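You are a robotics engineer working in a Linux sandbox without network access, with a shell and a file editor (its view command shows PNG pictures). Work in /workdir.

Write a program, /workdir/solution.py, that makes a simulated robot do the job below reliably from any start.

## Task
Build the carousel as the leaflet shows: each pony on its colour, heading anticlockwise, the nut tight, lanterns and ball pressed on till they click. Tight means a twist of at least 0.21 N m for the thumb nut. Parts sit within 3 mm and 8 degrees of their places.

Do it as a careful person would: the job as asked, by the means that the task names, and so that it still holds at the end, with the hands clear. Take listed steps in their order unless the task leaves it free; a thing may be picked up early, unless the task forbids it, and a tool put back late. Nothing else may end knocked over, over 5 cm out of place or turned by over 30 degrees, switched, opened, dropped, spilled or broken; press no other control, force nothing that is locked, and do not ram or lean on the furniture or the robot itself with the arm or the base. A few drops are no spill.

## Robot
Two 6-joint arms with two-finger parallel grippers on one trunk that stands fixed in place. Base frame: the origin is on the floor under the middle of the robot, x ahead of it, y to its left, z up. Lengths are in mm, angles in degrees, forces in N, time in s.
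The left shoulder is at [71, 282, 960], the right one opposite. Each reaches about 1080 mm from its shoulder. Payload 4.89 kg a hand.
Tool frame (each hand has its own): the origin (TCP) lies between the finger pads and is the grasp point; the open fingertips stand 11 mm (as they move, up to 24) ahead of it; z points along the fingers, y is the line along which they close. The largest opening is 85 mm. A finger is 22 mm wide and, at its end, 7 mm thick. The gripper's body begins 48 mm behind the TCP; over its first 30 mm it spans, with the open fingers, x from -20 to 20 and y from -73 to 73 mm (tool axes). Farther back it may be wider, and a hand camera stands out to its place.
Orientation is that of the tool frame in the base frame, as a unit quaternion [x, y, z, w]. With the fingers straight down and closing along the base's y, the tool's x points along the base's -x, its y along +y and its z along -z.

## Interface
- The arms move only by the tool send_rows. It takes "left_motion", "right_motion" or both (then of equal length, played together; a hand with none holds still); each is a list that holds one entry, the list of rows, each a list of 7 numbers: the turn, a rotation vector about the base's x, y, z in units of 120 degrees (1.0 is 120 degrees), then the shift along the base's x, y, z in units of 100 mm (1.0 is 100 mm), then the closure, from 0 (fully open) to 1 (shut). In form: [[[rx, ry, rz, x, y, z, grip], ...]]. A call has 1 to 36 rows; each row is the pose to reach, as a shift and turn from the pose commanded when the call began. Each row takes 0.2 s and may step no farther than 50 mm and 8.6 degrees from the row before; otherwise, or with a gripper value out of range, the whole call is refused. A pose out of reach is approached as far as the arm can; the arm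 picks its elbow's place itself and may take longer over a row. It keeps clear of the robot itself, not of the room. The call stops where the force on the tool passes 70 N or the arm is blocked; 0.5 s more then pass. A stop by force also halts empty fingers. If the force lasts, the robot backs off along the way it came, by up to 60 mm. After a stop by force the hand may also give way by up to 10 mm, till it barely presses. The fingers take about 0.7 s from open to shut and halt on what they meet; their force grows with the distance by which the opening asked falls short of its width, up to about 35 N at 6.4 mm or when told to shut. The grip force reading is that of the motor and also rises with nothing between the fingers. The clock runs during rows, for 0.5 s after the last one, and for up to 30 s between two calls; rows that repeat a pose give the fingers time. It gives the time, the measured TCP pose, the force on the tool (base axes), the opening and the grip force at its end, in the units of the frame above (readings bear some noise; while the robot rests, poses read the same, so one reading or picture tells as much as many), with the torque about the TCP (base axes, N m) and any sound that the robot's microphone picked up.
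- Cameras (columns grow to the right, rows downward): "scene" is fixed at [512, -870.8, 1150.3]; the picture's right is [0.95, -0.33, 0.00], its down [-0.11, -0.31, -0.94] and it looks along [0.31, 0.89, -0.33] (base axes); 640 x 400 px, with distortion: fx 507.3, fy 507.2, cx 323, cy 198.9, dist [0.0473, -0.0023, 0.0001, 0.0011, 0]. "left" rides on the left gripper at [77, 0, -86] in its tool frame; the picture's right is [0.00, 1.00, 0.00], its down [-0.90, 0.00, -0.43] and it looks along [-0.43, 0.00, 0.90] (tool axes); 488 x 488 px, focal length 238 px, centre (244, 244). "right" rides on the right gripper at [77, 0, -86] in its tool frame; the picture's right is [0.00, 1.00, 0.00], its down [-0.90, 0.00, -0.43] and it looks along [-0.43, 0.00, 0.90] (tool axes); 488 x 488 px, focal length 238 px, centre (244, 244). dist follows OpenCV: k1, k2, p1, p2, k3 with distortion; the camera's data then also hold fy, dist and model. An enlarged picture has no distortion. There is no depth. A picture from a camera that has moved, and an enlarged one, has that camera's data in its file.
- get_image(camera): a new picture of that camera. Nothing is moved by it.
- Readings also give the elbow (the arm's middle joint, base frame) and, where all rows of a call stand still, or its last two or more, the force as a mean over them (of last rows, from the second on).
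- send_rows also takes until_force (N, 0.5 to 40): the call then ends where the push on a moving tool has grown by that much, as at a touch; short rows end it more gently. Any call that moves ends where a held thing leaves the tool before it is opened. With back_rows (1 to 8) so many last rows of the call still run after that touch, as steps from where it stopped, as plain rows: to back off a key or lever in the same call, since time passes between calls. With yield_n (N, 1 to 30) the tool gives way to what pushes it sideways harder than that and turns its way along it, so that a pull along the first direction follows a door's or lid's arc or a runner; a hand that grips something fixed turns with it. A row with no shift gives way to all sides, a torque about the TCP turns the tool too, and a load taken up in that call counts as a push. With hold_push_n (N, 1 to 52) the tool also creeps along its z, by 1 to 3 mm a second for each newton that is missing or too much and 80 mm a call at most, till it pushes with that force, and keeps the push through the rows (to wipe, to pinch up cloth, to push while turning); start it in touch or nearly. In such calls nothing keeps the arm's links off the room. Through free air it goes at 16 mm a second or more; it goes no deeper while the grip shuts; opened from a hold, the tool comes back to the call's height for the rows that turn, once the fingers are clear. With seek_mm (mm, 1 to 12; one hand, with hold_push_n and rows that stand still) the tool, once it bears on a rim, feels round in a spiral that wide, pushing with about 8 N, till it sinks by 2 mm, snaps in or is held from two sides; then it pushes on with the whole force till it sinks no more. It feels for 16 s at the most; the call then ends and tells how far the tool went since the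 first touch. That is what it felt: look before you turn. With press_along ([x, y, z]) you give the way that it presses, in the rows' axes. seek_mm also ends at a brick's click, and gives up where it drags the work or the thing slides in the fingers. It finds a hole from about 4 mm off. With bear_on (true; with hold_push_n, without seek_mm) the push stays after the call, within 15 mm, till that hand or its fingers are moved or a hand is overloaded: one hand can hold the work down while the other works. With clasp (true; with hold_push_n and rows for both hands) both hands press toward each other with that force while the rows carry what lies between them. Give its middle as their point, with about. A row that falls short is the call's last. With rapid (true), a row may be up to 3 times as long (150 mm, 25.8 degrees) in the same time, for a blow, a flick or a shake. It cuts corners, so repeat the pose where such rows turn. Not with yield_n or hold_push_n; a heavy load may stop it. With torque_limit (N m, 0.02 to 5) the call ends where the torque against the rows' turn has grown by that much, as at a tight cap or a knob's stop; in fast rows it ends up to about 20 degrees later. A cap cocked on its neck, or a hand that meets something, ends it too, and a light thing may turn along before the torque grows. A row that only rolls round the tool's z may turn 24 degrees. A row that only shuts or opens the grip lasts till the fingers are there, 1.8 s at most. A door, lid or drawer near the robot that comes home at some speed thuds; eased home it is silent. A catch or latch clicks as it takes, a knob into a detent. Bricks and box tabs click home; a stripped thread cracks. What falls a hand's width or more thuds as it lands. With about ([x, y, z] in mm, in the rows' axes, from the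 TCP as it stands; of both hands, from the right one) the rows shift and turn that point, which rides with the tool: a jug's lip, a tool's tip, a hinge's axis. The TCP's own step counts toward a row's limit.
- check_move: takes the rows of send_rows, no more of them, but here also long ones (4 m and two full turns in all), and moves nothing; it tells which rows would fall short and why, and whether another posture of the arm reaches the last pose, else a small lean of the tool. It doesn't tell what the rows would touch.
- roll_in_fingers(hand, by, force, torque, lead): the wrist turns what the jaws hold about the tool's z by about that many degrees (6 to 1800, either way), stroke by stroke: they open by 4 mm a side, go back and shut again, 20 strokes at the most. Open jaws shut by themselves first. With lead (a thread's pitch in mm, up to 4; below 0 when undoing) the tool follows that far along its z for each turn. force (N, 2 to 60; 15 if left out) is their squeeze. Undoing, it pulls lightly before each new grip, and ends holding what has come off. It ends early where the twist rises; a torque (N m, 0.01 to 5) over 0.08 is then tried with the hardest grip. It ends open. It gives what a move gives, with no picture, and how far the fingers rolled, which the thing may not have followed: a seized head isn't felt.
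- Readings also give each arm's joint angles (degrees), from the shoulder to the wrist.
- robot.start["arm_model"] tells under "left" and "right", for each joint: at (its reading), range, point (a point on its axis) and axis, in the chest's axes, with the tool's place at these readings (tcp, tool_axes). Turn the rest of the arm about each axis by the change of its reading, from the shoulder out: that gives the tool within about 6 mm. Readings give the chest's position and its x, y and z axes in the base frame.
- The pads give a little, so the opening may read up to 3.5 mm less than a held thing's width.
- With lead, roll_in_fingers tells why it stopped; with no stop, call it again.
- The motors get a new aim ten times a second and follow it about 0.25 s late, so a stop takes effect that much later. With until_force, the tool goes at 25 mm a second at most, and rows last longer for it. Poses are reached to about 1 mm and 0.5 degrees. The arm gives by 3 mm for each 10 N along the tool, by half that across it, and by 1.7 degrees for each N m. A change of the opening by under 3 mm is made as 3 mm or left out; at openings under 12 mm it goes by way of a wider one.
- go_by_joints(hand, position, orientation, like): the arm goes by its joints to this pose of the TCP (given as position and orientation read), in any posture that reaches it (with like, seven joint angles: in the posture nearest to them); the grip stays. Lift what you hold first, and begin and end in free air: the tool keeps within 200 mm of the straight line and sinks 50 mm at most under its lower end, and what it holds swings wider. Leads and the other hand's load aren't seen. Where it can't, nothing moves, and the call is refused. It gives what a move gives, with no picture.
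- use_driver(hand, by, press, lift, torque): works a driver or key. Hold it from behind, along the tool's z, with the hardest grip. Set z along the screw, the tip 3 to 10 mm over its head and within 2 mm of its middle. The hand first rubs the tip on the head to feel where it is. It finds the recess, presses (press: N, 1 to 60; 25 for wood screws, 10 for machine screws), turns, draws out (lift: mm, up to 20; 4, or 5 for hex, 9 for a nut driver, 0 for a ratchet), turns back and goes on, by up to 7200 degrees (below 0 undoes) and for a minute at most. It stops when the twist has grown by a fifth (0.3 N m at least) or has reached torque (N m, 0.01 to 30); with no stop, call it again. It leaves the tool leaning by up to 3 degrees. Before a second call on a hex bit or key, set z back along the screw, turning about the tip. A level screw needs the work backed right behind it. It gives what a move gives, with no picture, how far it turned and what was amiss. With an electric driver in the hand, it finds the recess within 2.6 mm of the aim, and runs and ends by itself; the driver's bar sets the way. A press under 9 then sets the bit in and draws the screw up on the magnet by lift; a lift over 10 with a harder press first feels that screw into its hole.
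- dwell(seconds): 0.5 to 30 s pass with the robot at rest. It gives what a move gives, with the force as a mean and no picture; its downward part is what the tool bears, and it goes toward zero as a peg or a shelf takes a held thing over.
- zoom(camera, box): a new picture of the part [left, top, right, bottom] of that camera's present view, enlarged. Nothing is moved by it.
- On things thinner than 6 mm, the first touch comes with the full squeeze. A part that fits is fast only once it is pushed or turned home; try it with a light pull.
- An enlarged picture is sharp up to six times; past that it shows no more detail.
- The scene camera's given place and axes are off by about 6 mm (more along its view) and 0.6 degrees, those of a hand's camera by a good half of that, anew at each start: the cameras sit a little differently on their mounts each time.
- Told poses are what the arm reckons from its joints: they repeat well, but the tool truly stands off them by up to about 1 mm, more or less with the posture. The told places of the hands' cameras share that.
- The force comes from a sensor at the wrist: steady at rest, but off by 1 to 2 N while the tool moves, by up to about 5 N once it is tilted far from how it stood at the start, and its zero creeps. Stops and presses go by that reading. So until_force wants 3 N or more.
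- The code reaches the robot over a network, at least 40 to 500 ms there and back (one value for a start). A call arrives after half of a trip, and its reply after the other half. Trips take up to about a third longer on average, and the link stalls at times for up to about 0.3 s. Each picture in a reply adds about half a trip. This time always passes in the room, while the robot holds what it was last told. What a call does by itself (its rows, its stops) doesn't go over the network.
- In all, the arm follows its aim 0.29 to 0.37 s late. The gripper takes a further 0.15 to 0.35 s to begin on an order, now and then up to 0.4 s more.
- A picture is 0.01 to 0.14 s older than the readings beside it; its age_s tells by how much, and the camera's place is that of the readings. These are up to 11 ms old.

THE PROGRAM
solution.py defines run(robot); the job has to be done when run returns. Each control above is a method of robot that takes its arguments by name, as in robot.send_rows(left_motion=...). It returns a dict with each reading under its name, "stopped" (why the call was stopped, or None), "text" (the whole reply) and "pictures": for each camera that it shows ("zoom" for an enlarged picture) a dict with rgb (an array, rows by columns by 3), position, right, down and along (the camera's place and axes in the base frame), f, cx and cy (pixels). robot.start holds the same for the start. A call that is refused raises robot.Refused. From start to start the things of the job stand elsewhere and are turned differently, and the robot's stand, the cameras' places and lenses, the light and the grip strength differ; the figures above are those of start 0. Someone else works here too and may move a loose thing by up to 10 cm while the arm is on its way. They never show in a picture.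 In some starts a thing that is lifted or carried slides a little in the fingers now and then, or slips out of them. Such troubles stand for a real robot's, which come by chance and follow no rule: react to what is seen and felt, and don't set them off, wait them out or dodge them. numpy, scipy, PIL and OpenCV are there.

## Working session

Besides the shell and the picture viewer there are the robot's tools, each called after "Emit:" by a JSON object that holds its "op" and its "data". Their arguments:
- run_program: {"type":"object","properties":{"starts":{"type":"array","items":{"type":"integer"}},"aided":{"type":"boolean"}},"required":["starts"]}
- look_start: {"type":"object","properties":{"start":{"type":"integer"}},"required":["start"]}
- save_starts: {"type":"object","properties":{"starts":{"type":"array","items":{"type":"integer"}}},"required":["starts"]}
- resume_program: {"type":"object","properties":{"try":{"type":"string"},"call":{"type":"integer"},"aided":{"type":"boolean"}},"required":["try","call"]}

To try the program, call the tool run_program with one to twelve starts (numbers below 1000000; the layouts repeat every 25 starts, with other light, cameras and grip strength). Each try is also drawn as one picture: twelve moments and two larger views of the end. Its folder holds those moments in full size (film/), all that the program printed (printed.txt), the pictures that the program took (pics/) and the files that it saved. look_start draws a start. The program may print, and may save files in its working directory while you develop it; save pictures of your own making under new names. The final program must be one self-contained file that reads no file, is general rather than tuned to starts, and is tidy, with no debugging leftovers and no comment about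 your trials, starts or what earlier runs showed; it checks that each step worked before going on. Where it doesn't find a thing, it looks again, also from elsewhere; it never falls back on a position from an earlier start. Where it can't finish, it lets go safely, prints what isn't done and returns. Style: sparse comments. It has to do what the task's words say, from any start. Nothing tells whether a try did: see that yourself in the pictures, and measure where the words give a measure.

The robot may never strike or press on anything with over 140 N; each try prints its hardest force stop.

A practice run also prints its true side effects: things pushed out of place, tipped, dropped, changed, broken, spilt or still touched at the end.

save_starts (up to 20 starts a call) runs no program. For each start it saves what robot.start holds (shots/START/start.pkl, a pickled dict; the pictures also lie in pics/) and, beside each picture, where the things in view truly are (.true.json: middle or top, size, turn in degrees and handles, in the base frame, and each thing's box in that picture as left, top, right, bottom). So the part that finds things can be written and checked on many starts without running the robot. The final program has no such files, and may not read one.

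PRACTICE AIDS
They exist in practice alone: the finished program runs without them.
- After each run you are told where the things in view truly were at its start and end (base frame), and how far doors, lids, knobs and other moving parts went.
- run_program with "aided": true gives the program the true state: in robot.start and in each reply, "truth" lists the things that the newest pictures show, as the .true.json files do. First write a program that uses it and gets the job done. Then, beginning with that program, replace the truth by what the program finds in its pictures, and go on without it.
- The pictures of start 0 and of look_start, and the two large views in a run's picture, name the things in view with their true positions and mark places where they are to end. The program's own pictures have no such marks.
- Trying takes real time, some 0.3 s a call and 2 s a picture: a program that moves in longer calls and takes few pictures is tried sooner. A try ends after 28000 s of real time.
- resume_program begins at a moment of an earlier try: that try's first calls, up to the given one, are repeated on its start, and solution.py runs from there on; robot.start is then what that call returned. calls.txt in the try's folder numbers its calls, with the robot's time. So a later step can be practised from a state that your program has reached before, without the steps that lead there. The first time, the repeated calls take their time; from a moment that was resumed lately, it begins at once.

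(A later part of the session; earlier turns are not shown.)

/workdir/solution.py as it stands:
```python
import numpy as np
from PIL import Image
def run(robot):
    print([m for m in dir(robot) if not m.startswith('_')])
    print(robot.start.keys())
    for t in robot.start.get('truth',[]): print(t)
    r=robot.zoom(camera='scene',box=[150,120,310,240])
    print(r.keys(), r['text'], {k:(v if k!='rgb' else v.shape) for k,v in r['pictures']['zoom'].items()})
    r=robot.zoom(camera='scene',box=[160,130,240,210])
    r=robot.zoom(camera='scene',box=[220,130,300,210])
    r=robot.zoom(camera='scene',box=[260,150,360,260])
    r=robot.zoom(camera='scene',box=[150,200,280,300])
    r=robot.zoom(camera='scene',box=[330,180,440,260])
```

Emit:
{"op": "run_program", "data": {"starts": [1], "aided": true}}

```text
start 1: the program ran to its end; ended at 1 s after 6 calls; force stops 0; side effects: none; picture: runs/004_start1/film.png
truly, at the start (base frame, mm): carousel deck middle [810.0, 40.0, 861.0], turned -90.0 degrees; pink pony middle [830.0, 330.0, 803.0], turned -90.0 degrees; blue pony middle [895.0, 425.0, 803.0], turned -90.0 degrees; yellow pony middle [830.0, 235.0, 803.0], turned -90.0 degrees; green pony middle [895.0, 235.0, 803.0], turned -90.0 degrees; orange pony middle [830.0, 425.0, 803.0], turned -90.0 degrees; purple pony middle [895.0, 330.0, 803.0], turned -90.0 degrees; teal column drum middle [954.0, -6.0, 760.0], turned -180.0 degrees; white column drum middle [601.0, -95.0, 754.0], turned 18.0 degrees; purple column drum middle [660.0, 25.0, 765.0], turned -73.0 degrees; orange column drum middle [660.0, -72.0, 765.0], turned 93.0 degrees; striped canopy middle [853.0, -261.0, 774.0], turned 88.0 degrees; canopy collar middle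 [666.0, -329.0, 756.0], turned -83.0 degrees; toy lantern middle [770.0, 394.0, 759.0], turned -59.0 degrees; toy lantern middle [750.0, 209.0, 759.0], turned -74.0 degrees; toy lantern middle [701.0, 368.0, 759.0], turned 41.0 degrees
truly, at the end (base frame, mm): carousel deck middle [810.0, 40.0, 861.0], turned -90.0 degrees; pink pony middle [830.0, 330.0, 803.0], turned -90.0 degrees; blue pony middle [895.0, 425.0, 803.0], turned -90.0 degrees; yellow pony middle [830.0, 235.0, 803.0], turned -90.0 degrees; green pony middle [895.0, 235.0, 803.0], turned -90.0 degrees; orange pony middle [830.0, 425.0, 803.0], turned -90.0 degrees; purple pony middle [895.0, 330.0, 803.0], turned -90.0 degrees; teal column drum middle [954.0, -6.0, 760.0], turned -180.0 degrees; white column drum middle [601.0, -95.0, 754.0], turned 18.0 degrees; purple column drum middle [660.0, 25.0, 765.0], turned -73.0 degrees; orange column drum middle [660.0, -72.0, 765.0], turned 93.0 degrees; striped canopy middle [853.0, -261.0, 774.0], turned 88.0 degrees; canopy collar middle [666.0, -329.0, 756.0], turned -83.0 degrees; toy lantern middle [770.0, 394.0, 759.0], turned -59.0 degrees; toy lantern middle [750.0, 209.0, 759.0], turned -74.0 degrees; toy lantern middle [701.0, 368.0, 759.0], turned 41.0 degrees
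, 330.0, 803.0], 'size': [56.0, 15.0, 104.0], 'yaw': -90.0, 'tilt': 0, 'foot_top_z': [751.0, 855.0]}
{'name': 'blue pony', 'centre': [895.0, 425.0, 803.0], 'size': [56.0, 15.0, 104.0], 'yaw': -90.0, 'tilt': 0, 'foot_top_z': [751.0, 855.0]}
{'name': 'yellow pony', 'centre': [830.0, 235.0, 803.0], 'size': [56.0, 15.0, 104.0], 'yaw': -90.0, 'tilt': 0, 'foot_top_z': [751.0, 855.0]}
{'name': 'green pony', 'centre': [895.0, 235.0, 803.0], 'size': [56.0, 15.0, 104.0], 'yaw': -90.0, 'tilt': 0, 'foot_top_z': [751.0, 855.0]}
{'name': 'orange pony', 'centre': [830.0, 425.0, 803.0], 'size': [56.0, 15.0, 104.0], 'yaw': -90.0, 'tilt': 0, 'foot_top_z': [751.0, 855.0]}
{'name': 'purple pony', 'centre': [895.0, 330.0, 803.0], 'size': [56.0, 15.0, 104.0], 'yaw': -90.0, 'tilt': 0, 'foot_top_z': [751.0, 855.0]}
{'name': 'teal column drum', 'centre': [954.0, -6.0, 760.0], 'size': [36.0, 34.0, 28.0], 'yaw': -180.0, 'tilt': 24, 'foot_top_z': [740.0, 780.0]}
{'name': 'white column drum', 'centre': [601.0, -95.0, 754.0], 'size': [36.0, 34.0, 28.0], 'yaw': 18.0, 'tilt': 0, 'foot_top_z': [740.0, 768.0]}
{'name': 'purple column drum', 'centre': [660.0, 25.0, 765.0], 'size': [36.0, 34.0, 28.0], 'yaw': -73.0, 'tilt': 0, 'foot_top_z': [751.0, 779.0]}
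{'name': 'orange column drum', 'centre': [660.0, -72.0, 765.0], 'size': [36.0, 34.0, 28.0], 'yaw': 93.0, 'tilt': 0, 'foot_top_z': [751.0, 779.0]}
{'name': 'striped canopy', 'centre': [853.0, -261.0, 774.0], 'size': [202.0, 202.0, 46.0], 'yaw': 88.0, 'tilt': 0, 'foot_top_z': [751.0, 797.0]}
{'name': 'canopy collar', 'centre': [666.0, -329.0, 756.0], 'size': [26.0, 25.0, 10.0], 'yaw': -83.0, 'tilt': 0, 'foot_top_z': [751.0, 761.0]}
{'name': 'toy lantern', 'centre': [770.0, 394.0, 759.0], 'size': [16.0, 16.0, 34.0], 'yaw': -59.0, 'tilt': 89, 'foot_top_z': [749.0, 769.0]}
{'name': 'toy lantern', 'centre': [750.0, 209.0, 759.0], 'size': [16.0, 16.0, 34.0], 'yaw': -74.0, 'tilt': 90, 'foot_top_z': [750.0, 768.0]}
{'name': 'toy lantern', 'centre': [701.0, 368.0, 759.0], 'size': [16.0, 16.0, 34.0], 'yaw': 41.0, 'tilt': 89, 'foot_top_z': [749.0, 769.0]}
dict_keys(['stopped', 'text', '3.31 times; it has an f, cx and cy of its own', 'truth', 'pictures']) 3.31 times; it has an f, cx and cy of its own {'position': array([-102.3, 1084.1, 1183.1]), 'right': array([-0.7675, -0.641 ,  0.    ]), 'down': array([-0.1404,  0.1682, -0.9757]), 'along': array([ 0.6255, -0.7489, -0.2191]), 'f': 1754.2, 'cx': 626.5, 'cy': 260.7, 'age_s': 0.029, 'rgb': (397, 640, 3)}
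```

```bash
cd /workdir; ls -R runs/004_start1 | head -60; head -c 900 runs/004_start1/printed.txt; cat runs/004_start1/calls.txt
```

```text
runs/004_start1:
calls.txt
film
film.png
pics
printed.txt
solution.py

runs/004_start1/film:
00_0s.png
01_0s.png
02_0s.png
03_0s.png
04_0s.png
05_0s.png
06_1s.png
07_1s.png
08_1s.png
09_1s.png
10_1s.png
11_1s.png

runs/004_start1/pics:
000_left.json
000_left.png
000_right.json
000_right.png
000_scene.json
000_scene.png
001_zoom.json
001_zoom.png
002_zoom.json
002_zoom.png
003_zoom.json
003_zoom.png
004_zoom.json
004_zoom.png
005_zoom.json
005_zoom.png
006_zoom.json
006_zoom.png
['Refused', 'start']
dict_keys(['stopped', 'text', 't', 'left_position', 'left_orientation', 'left_contact_force', 'left_wrist_torque', 'left_width', 'left_grasp_force', 'left_joint angles', 'left_elbow', 'right_position', 'right_orientation', 'right_contact_force', 'right_wrist_torque', 'right_width', 'right_grasp_force', 'right_joint angles', 'right_elbow', 'chest position', 'chest axes', 'truth', 'pictures', 'arm_model'])
{'name': 'carousel deck', 'centre': [810.0, 40.0, 861.0], 'size': [210.0, 210.0, 220.0], 'yaw': -90.0, 'tilt': 0, 'foot_top_z': [751.0, 971.0]}
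{'name': 'pink pony', 'centre': [830.0, 330.0, 803.0], 'size': [56.0, 15.0, 104.0], 'yaw': -90.0, 'tilt': 0, 'foot_top_z': [751.0, 855.0]}
{'name': 'blue pony', 'centre': [895.0, 425.0, 803.0], 'size': [56.0, 15.0, 104.0], 'yaw': -90.0, 'tilt': 0, 'foot_top_z': [751.0, 855.0]}
{'name': 'yellow pony', 'centre': [830.0, 235.0, 1 0.1 s zoom
2 0.1 s zoom
3 0.2 s zoom
4 0.3 s zoom
5 0.4 s zoom
6 0.5 s zoom
```

View /workdir/runs/004_start1/film.png

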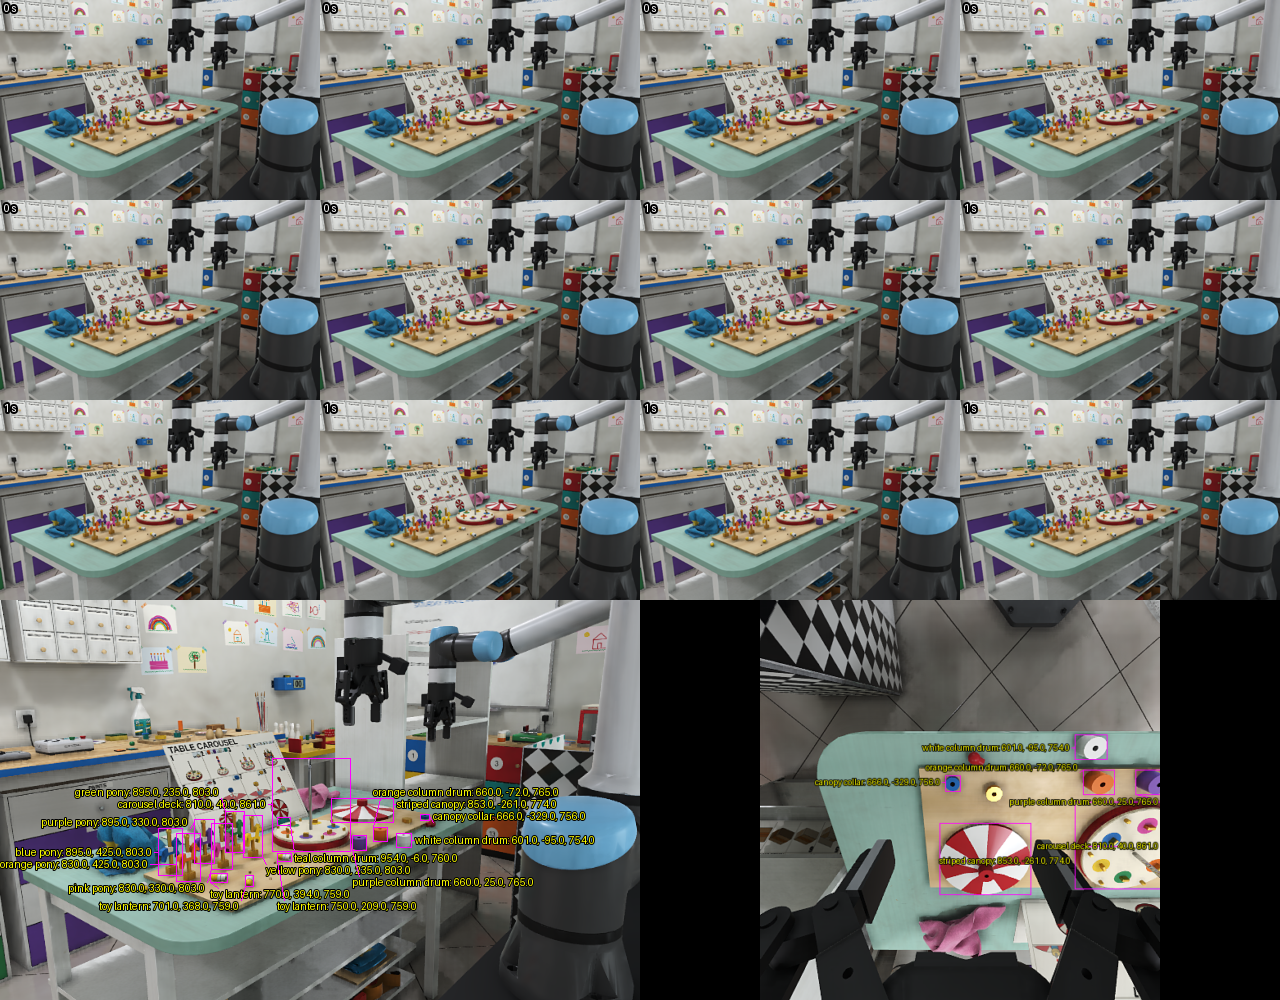

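View /workdir/runs/004_start1/pics/001_zoom.png

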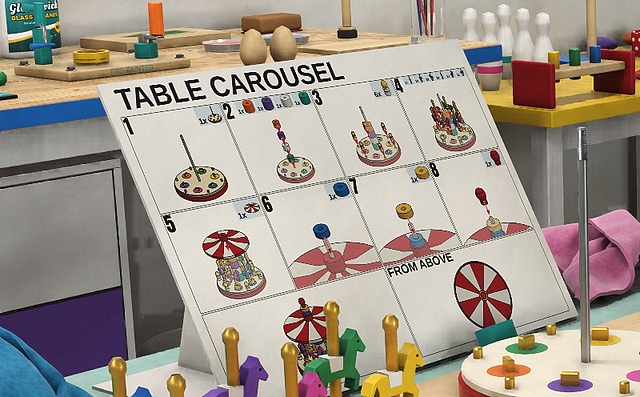

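View /workdir/runs/004_start1/pics/004_zoom.png

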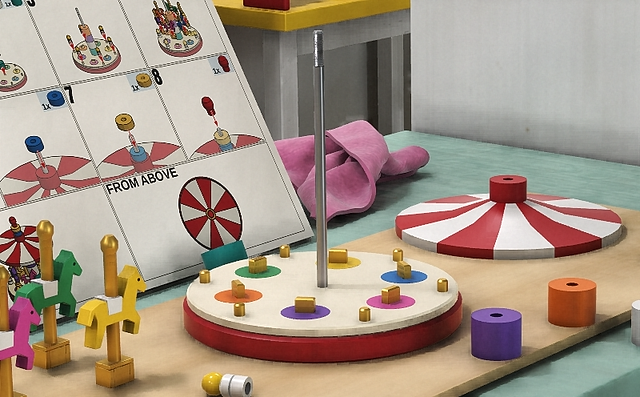

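View /workdir/runs/004_start1/pics/005_zoom.png

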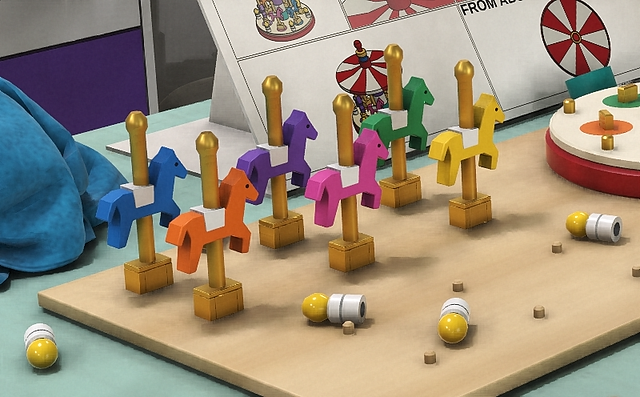

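```bash
cd /workdir; mkdir -p dev; cat > dev/base0.py <<'E'
import numpy as np, time
from scipy.spatial.transform import Rotation as Rot
DOWN=np.array([[-1.,0,0],[0,1,0],[0,0,-1]])
def rz(a): return Rot.from_euler('z',a,degrees=True).as_matrix()
def ry(a): return Rot.from_euler('y',a,degrees=True).as_matrix()
def rx(a): return Rot.from_euler('x',a,degrees=True).as_matrix()
class Arm:
    def __init__(s,robot,h):
        s.r=robot; s.h=h; s.g=0.; s.upd(robot.start)
    def upd(s,r):
        s.last=r
        s.p=np.array(r[s.h+'_position']); s.R=Rot.from_quat(r[s.h+'_orientation']).as_matrix()
        s.w=r[s.h+'_width']; s.f=np.array(r[s.h+'_contact_force']); s.q=r[s.h+'_joint angles']
    def move(s,p=None,R=None,g=None,step=40,**kw):
        p=s.p if p is None else np.array(p,float); R=s.R if R is None else R
        if g is not None: s.g=g
        d=p-s.p; rv=Rot.from_matrix(R@s.R.T).as_rotvec(degrees=True)
        n=int(max(1,np.ceil(np.linalg.norm(d)/step),np.ceil(np.linalg.norm(rv)/8)))
        rows=[[*(rv*k/n/120),*(d*k/n/100),s.g] for k in range(1,n+1)]
        rows=[[float(x) for x in r] for r in rows]
        t=time.time()
        r=s.r.send_rows(**{s.h+'_motion':[rows]},**kw)
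        s.upd(r)
        print(s.h,'to',p.round(1),'at',s.p,'f',s.f,'w',s.w,'stop',r['stopped'],'q',s.q,'pics',list(r.get('pictures',{})),'%.1fs'%(time.time()-t))
        return r
E
cat dev/base0.py > solution.py; cat >> solution.py <<'E'
def run(robot):
    L=Arm(robot,'left'); Rr=Arm(robot,'right')
    r=L.move([760,60,1100],ry(-35)@DOWN)
    print(r['text'])
    t=time.time(); r=robot.get_image(camera='left'); print(time.time()-t)
    t=time.time(); r=robot.zoom(camera='left',box=[120,120,370,370]); print(time.time()-t)
    r=L.move([930,40,1050],ry(-35)@DOWN)
    r=robot.get_image(camera='left')
    r=robot.zoom(camera='left',box=[80,120,410,450])
E
```

```text
(no output)
```

Emit:
{"op": "run_program", "data": {"starts": [1]}}

```text
start 1: the program ran to its end; ended at 5 s after 6 calls; force stops 0; side effects: none; picture: runs/005_start1/film.png
truly, at the start (base frame, mm): carousel deck middle [810.0, 40.0, 861.0], turned -90.0 degrees; pink pony middle [830.0, 330.0, 803.0], turned -90.0 degrees; blue pony middle [895.0, 425.0, 803.0], turned -90.0 degrees; yellow pony middle [830.0, 235.0, 803.0], turned -90.0 degrees; green pony middle [895.0, 235.0, 803.0], turned -90.0 degrees; orange pony middle [830.0, 425.0, 803.0], turned -90.0 degrees; purple pony middle [895.0, 330.0, 803.0], turned -90.0 degrees; teal column drum middle [954.0, -6.0, 760.0], turned -180.0 degrees; white column drum middle [601.0, -95.0, 754.0], turned 18.0 degrees; purple column drum middle [660.0, 25.0, 765.0], turned -73.0 degrees; orange column drum middle [660.0, -72.0, 765.0], turned 93.0 degrees; striped canopy middle [853.0, -261.0, 774.0], turned 88.0 degrees; canopy collar middle [666.0, -329.0, 756.0], turned -83.0 degrees; toy lantern middle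 [770.0, 394.0, 759.0], turned -59.0 degrees; toy lantern middle [750.0, 209.0, 759.0], turned -74.0 degrees; toy lantern middle [701.0, 368.0, 759.0], turned 41.0 degrees
truly, at the end (base frame, mm): carousel deck middle [810.0, 40.0, 861.0], turned -90.0 degrees; pink pony middle [830.0, 330.0, 803.0], turned -90.0 degrees; blue pony middle [895.0, 425.0, 803.0], turned -90.0 degrees; yellow pony middle [830.0, 235.0, 803.0], turned -90.0 degrees; green pony middle [895.0, 235.0, 803.0], turned -90.0 degrees; orange pony middle [830.0, 425.0, 803.0], turned -90.0 degrees; purple pony middle [895.0, 330.0, 803.0], turned -90.0 degrees; teal column drum middle [954.0, -6.0, 760.0], turned -180.0 degrees; white column drum middle [601.0, -95.0, 754.0], turned 18.0 degrees; purple column drum middle [660.0, 25.0, 765.0], turned -73.0 degrees; orange column drum middle [660.0, -72.0, 765.0], turned 93.0 degrees; striped canopy middle [853.0, -261.0, 774.0], turned 88.0 degrees; canopy collar middle [666.0, -329.0, 756.0], turned -83.0 degrees; toy lantern middle [770.0, 394.0, 759.0], turned -59.0 degrees; toy lantern middle [750.0, 209.0, 759.0], turned -74.0 degrees; toy lantern middle [701.0, 368.0, 759.0], turned 41.0 degrees
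left to [ 760.   60. 1100.] at [ 759.7   59.8 1099.9] f [-1.6  0.1 -0.2] w 85.1 stop None q [21.1, 26.5, 0.0, 77.6, 137.0, 102.0, 17.6] pics [] 1.4s
t: 2.3
left_position: [759.7, 59.8, 1099.9]
left_orientation: [-0.001, 0.954, 0.002, 0.299]
left_contact_force: [-1.6, 0.1, -0.2]
left_wrist_torque: [-0.04, -0.21, 0.0]
left_width: 85.1
left_grasp_force: 0.1
left_joint angles: [21.1, 26.5, 0.0, 77.6, 137.0, 102.0, 17.6]
left_elbow: [235.0, 345.1, 1339.9]
right_position: [619.5, -312.8, 1008.0]
right_orientation: [0.0, 1.0, 0.0, 0.0]
right_contact_force: [-0.3, 0.1, -0.4]
right_wrist_torque: [-0.03, -0.05, 0.01]
right_width: 85.1
right_grasp_force: 0.1
right_joint angles: [-2.8, 11.2, 0.0, 97.6, 108.9, 90.0, -2.7]
right_elbow: [142.9, -417.1, 1377.0]
left joints allow a turn about the tool's z of: [190.0, -150.0]
chest position: [-0.1, 0.0, 960.0]
chest axes: [[1.0, -0.0001, 0.0001], [0.0001, 1.0, 0.0], [-0.0001, 0.0, 1.0]]
0.4484686851501465
0.3314168453216553
left to [ 930.   40. 1050.] at [ 929.8   40.2 1050. ] f [-0.9  0.8 -0.2] w 85.1 stop None q [18.1, 52.7, 0.0, 41.0, 127.5, 100.1, 15.2] pics [] 1.2s
```

```bash
cd /workdir; ls runs/005_start1/pics; cat runs/005_start1/pics/*zoom.json
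```

```text
000_left.json
000_left.png
000_right.json
000_right.png
000_scene.json
000_scene.png
002_left.json
002_left.png
003_zoom.json
003_zoom.png
005_left.json
005_left.png
006_zoom.json
006_zoom.png
{"position": [647.2, 59.9, 1126.0], "right": [-0.003, 1.0, 0.0012], "down": [0.4947, 0.0004, 0.869], "along": [0.869, 0.0032, -0.4947], "f": 463.8, "cx": 242.0, "cy": 242.0, "age_s": 0.053}{"position": [817.1, 40.2, 1075.9], "right": [-0.0031, 1.0, -0.0054], "down": [0.4915, 0.0062, 0.8709], "along": [0.8709, -0.0, -0.4915], "f": 351.4, "cx": 242.5, "cy": 183.4, "age_s": 0.053}
```

View /workdir/runs/005_start1/pics/002_zoom.png

```text
The path /workdir/runs/005_start1/pics/002_zoom.png does not exist. Please provide a valid path.
```

View /workdir/runs/005_start1/pics/003_zoom.png

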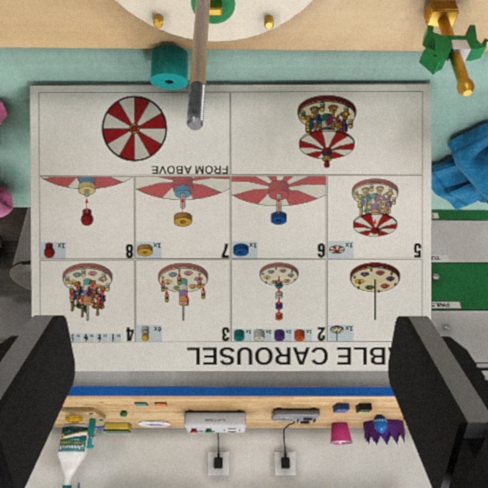

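View /workdir/runs/005_start1/pics/006_zoom.png

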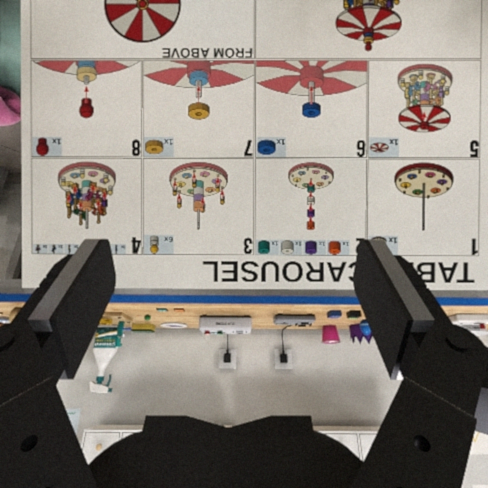

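```bash
cd /workdir; cat dev/base0.py > solution.py; cat >> solution.py <<'E'
from PIL import Image
def proj(c,P):
    d=np.array(P)-c['position']; z=d@c['along']
    return np.array([c['cx']+c['f']*(d@c['right'])/z,c['cy']+c['f']*(d@c['down'])/z])
def zat(robot,h,c,P,mm,name):
    u=proj(c,P); z=(np.array(P)-c['position'])@c['along']; s=max(40,mm/z*c['f']/2)
    b=[u[0]-s,u[1]-s,u[0]+s,u[1]+s]
    r=robot.zoom(camera=h,box=[int(round(x)) for x in np.clip(b,0,488)])
    Image.fromarray(r['pictures']['zoom']['rgb'][::-1,::-1]).save(name+'.png')
def run(robot):
    L=Arm(robot,'left'); Rr=Arm(robot,'right')
    r=L.move([760,60,1100],ry(-35)@DOWN)
    r=L.move([930,40,1080],ry(-35)@DOWN)
    c=robot.get_image(camera='left')['pictures']['left']
    for i,(u,v) in enumerate([(362,222),(287,222),(210,222),(134,222),(362,158),(287,158),(210,158),(134,158),(330,95),(180,95)]):
        r=robot.zoom(camera='left',box=[u-45,v-60,u+45,v+30])
        Image.fromarray(r['pictures']['zoom']['rgb'][::-1,::-1]).save('panel%d.png'%i)
    L.move([760,60,1100],DOWN)
    L.move([830,40,1030],DOWN)
    c=robot.get_image(camera='left')['pictures']['left']
    zat(robot,'left',c,[810,40,775],260,'deck')
    L.move([780,330,1030],DOWN)
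    L.move([780,330,950],DOWN)
    c=robot.get_image(camera='left')['pictures']['left']
    zat(robot,'left',c,[780,330,760],330,'left')
    zat(robot,'left',c,[770,394,760],70,'lan')
    Rr.move([720,-260,920],DOWN)
    c=robot.get_image(camera='right')['pictures']['right']
    zat(robot,'right',c,[680,-280,760],200,'small')
    zat(robot,'right',c,[853,-261,760],230,'canopy')
E
```

```text
(no output)
```

Emit:
{"op": "run_program", "data": {"starts": [1]}}

```text
start 1: the program ran to its end; ended at 15 s after 26 calls; force stops 0; side effects: none; picture: runs/006_start1/film.png
truly, at the start (base frame, mm): carousel deck middle [810.0, 40.0, 861.0], turned -90.0 degrees; pink pony middle [830.0, 330.0, 803.0], turned -90.0 degrees; blue pony middle [895.0, 425.0, 803.0], turned -90.0 degrees; yellow pony middle [830.0, 235.0, 803.0], turned -90.0 degrees; green pony middle [895.0, 235.0, 803.0], turned -90.0 degrees; orange pony middle [830.0, 425.0, 803.0], turned -90.0 degrees; purple pony middle [895.0, 330.0, 803.0], turned -90.0 degrees; teal column drum middle [954.0, -6.0, 760.0], turned -180.0 degrees; white column drum middle [601.0, -95.0, 754.0], turned 18.0 degrees; purple column drum middle [660.0, 25.0, 765.0], turned -73.0 degrees; orange column drum middle [660.0, -72.0, 765.0], turned 93.0 degrees; striped canopy middle [853.0, -261.0, 774.0], turned 88.0 degrees; canopy collar middle [666.0, -329.0, 756.0], turned -83.0 degrees; toy lantern middle [770.0, 394.0, 759.0], turned -59.0 degrees; toy lantern middle [750.0, 209.0, 759.0], turned -74.0 degrees; toy lantern middle [701.0, 368.0, 759.0], turned 41.0 degrees
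truly, at the end (base frame, mm): carousel deck middle [810.0, 40.0, 861.0], turned -90.0 degrees; pink pony middle [830.0, 330.0, 803.0], turned -90.0 degrees; blue pony middle [895.0, 425.0, 803.0], turned -90.0 degrees; yellow pony middle [830.0, 235.0, 803.0], turned -90.0 degrees; green pony middle [895.0, 235.0, 803.0], turned -90.0 degrees; orange pony middle [830.0, 425.0, 803.0], turned -90.0 degrees; purple pony middle [895.0, 330.0, 803.0], turned -90.0 degrees; teal column drum middle [954.0, -6.0, 760.0], turned -180.0 degrees; white column drum middle [601.0, -95.0, 754.0], turned 18.0 degrees; purple column drum middle [660.0, 25.0, 765.0], turned -73.0 degrees; orange column drum middle [660.0, -72.0, 765.0], turned 93.0 degrees; striped canopy middle [853.0, -261.0, 774.0], turned 88.0 degrees; canopy collar middle [666.0, -329.0, 756.0], turned -83.0 degrees; toy lantern middle [927.0, 359.0, 759.0], turned 43.0 degrees; toy lantern middle [770.0, 394.0, 759.0], turned -59.0 degrees; toy lantern middle [750.0, 209.0, 759.0], turned -74.0 degrees
left to [ 760.   60. 1100.] at [ 760.3   60.1 1100.1] f [-0.7  0.4  0. ] w 85.1 stop None q [21.0, 26.5, 0.0, 77.8, 137.3, 101.8, 17.6] pics [] 1.6s
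left to [ 930.   40. 1080.] at [ 929.5   40.  1079.8] f [-1.   0.4  0.1] w 85.1 stop None q [18.1, 52.6, 0.0, 36.7, 122.9, 100.2, 15.2] pics [] 1.1s
left to [ 760.   60. 1100.] at [ 759.9   60.5 1100.2] f [ 0.3 -0.2  0. ] w 85.1 stop None q [17.4, 42.6, 0.0, 37.4, 80.4, 89.9, 17.2] pics [] 1.3s
left to [ 830.   40. 1030.] at [ 830.1   39.5 1030.2] f [ 0.3 -0.4  0.4] w 85.1 stop None q [17.4, 61.1, 0.0, 13.1, 74.1, 90.2, 17.2] pics [] 0.9s
left to [ 780.  330. 1030.] at [ 780.1  330.3 1029.5] f [ 0.1  0.3 -0.2] w 85.1 stop None q [-3.5, 31.9, 0.0, 65.3, 97.1, 90.1, -3.2] pics [] 1.9s
left to [780. 330. 950.] at [780.1 329.9 949.5] f [-0.1  0.   0.2] w 85.1 stop None q [-3.6, 34.4, 0.0, 73.2, 107.4, 89.8, -3.8] pics [] 1.2s
right to [ 720. -260.  920.] at [ 719.8 -259.6  920.2] f [-0.4  0.1  0.2] w 85.1 stop None q [2.3, 29.8, 0.0, 85.2, 114.9, 90.1, 2.3] pics [] 1.1s
```

```bash
cd /workdir; cat > dev/mont.py <<'E'
import sys
from PIL import Image, ImageDraw
def mont(files,out,cols,size=None,label=False):
    ims=[Image.open(f).convert('RGB') for f in files]
    if size: ims=[i.resize((size,int(i.height*size/i.width)),Image.LANCZOS) for i in ims]
    w=max(i.width for i in ims); h=max(i.height for i in ims)
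    rows=(len(ims)+cols-1)//cols
    M=Image.new('RGB',(w*cols,h*rows))
    for k,i in enumerate(ims):
        if label:
            d=ImageDraw.Draw(i); t='/'.join(files[k].replace('/pics','').split('/')[-2:])[:-4]
            d.rectangle([0,0,6*len(t)+4,11],fill=(0,0,0)); d.text((2,0),t,fill=(255,255,0))
        M.paste(i,((k%cols)*w,(k//cols)*h))
    M.save(out)
if __name__=='__main__':
    mont(sys.argv[4:],sys.argv[1],int(sys.argv[2]),int(sys.argv[3]),True)
E
ls runs/006_start1; cd runs/006_start1; python3 ../../dev/mont.py /tmp/m1.png 4 400 panel[0-7].png; python3 ../../dev/mont.py /tmp/m2.png 3 0 deck.png left.png lan.png small.png canopy.png panel8.png
```

```text
calls.txt
canopy.png
deck.png
film
film.png
lan.png
left.png
panel0.png
panel1.png
panel2.png
panel3.png
panel4.png
panel5.png
panel6.png
panel7.png
panel8.png
panel9.png
pics
printed.txt
small.png
solution.py
```

View /tmp/m1.png

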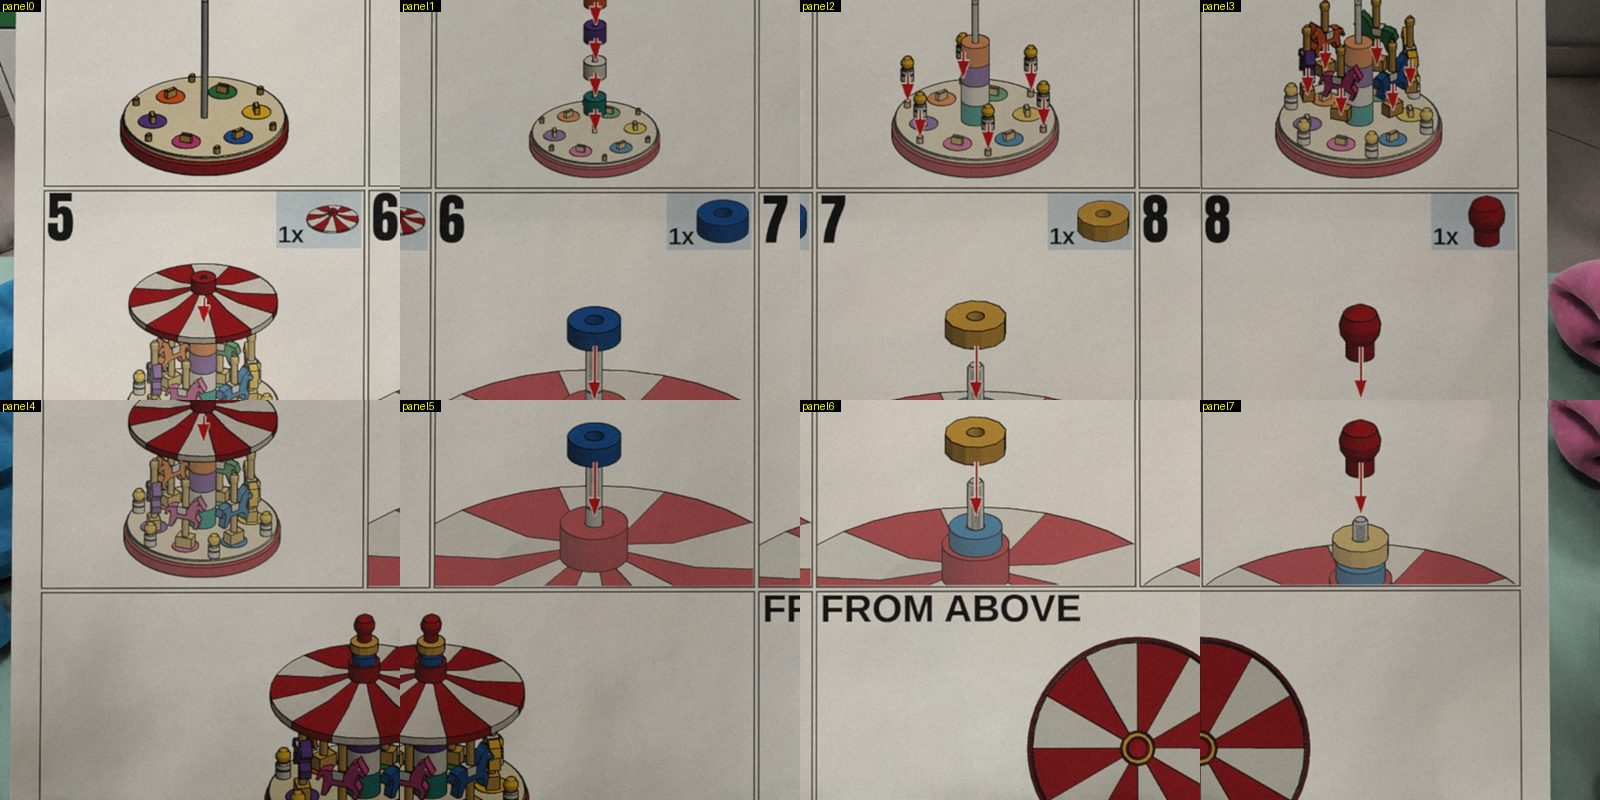

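View /tmp/m2.png

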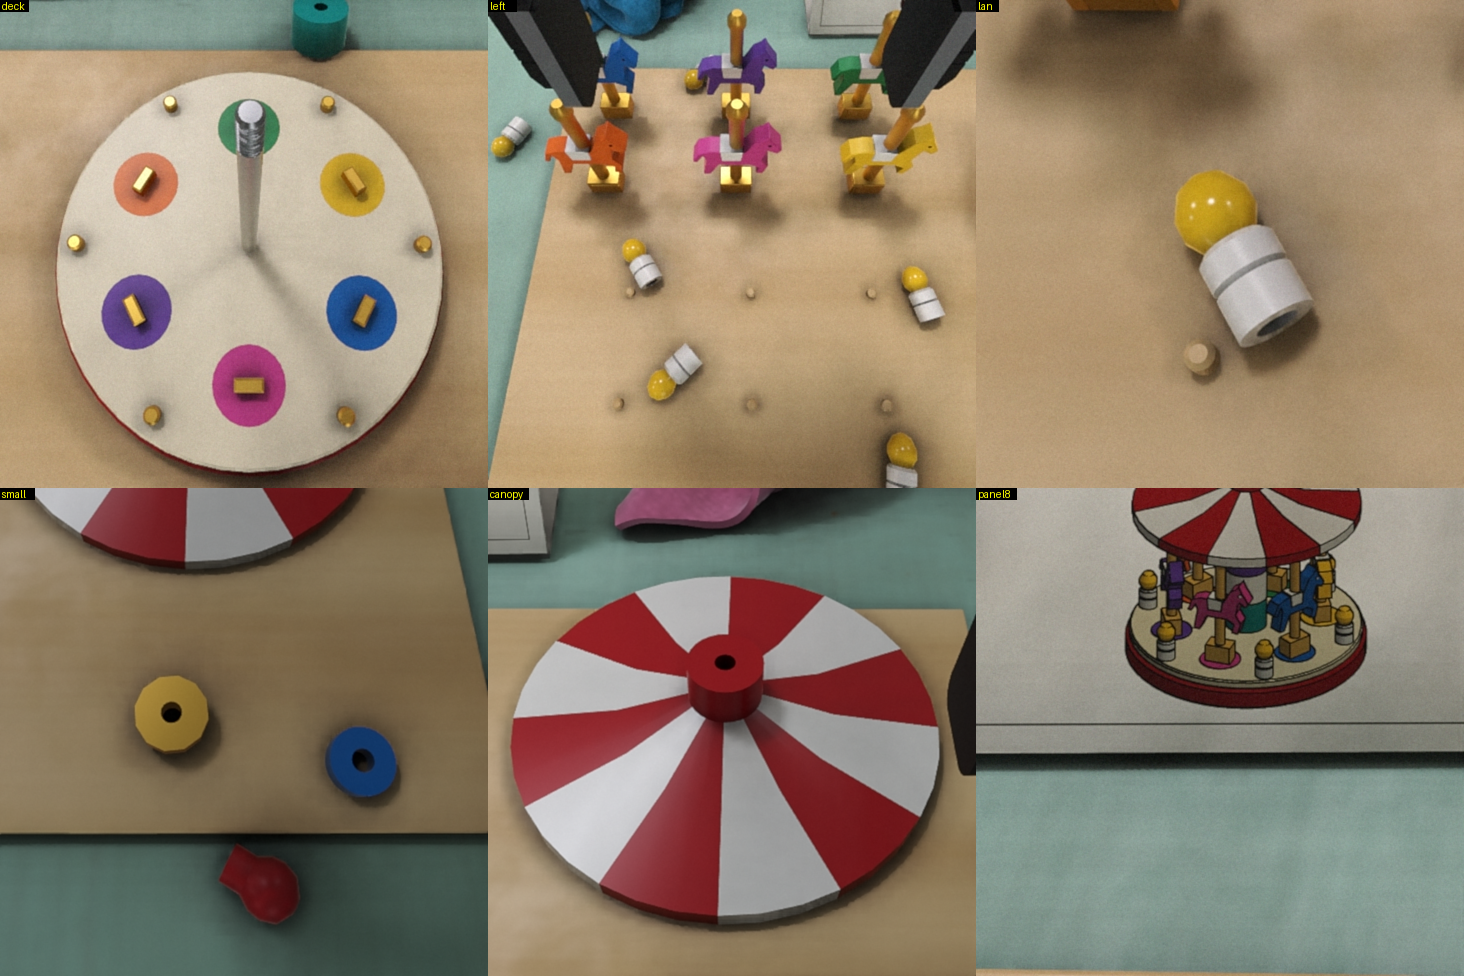

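```bash
cd /workdir; cat > /tmp/a.py <<'E'
import pickle,numpy as np,json,cv2
from PIL import Image,ImageDraw
M=Image.new('RGB',(5*360,5*220))
for s in range(25):
    d=pickle.load(open(f'shots/{s}/start.pkl','rb'))
    T=json.load(open(f'shots/{s}/pics/000_scene.true.json'))['things']
    b=np.array([t['box'] for t in T if 'box' in t])
    x0,y0,x1,y1=b[:,0].min()-30,b[:,1].min()-40,b[:,2].max()+30,b[:,3].max()+20
    cx,cy=(x0+x1)/2,(y0+y1)/2; w=max(x1-x0,(y1-y0)*360/220)
    im=Image.fromarray(d['pictures']['scene']['rgb']).crop((cx-w/2,cy-w/2*220/360,cx+w/2,cy+w/2*220/360)).resize((360,220),Image.LANCZOS)
    ImageDraw.Draw(im).text((3,3),str(s),fill=(255,255,0))
    M.paste(im,((s%5)*360,(s//5)*220))
M.save('/tmp/m1.png')
E
python3 /tmp/a.py
```

```text
(no output)
```

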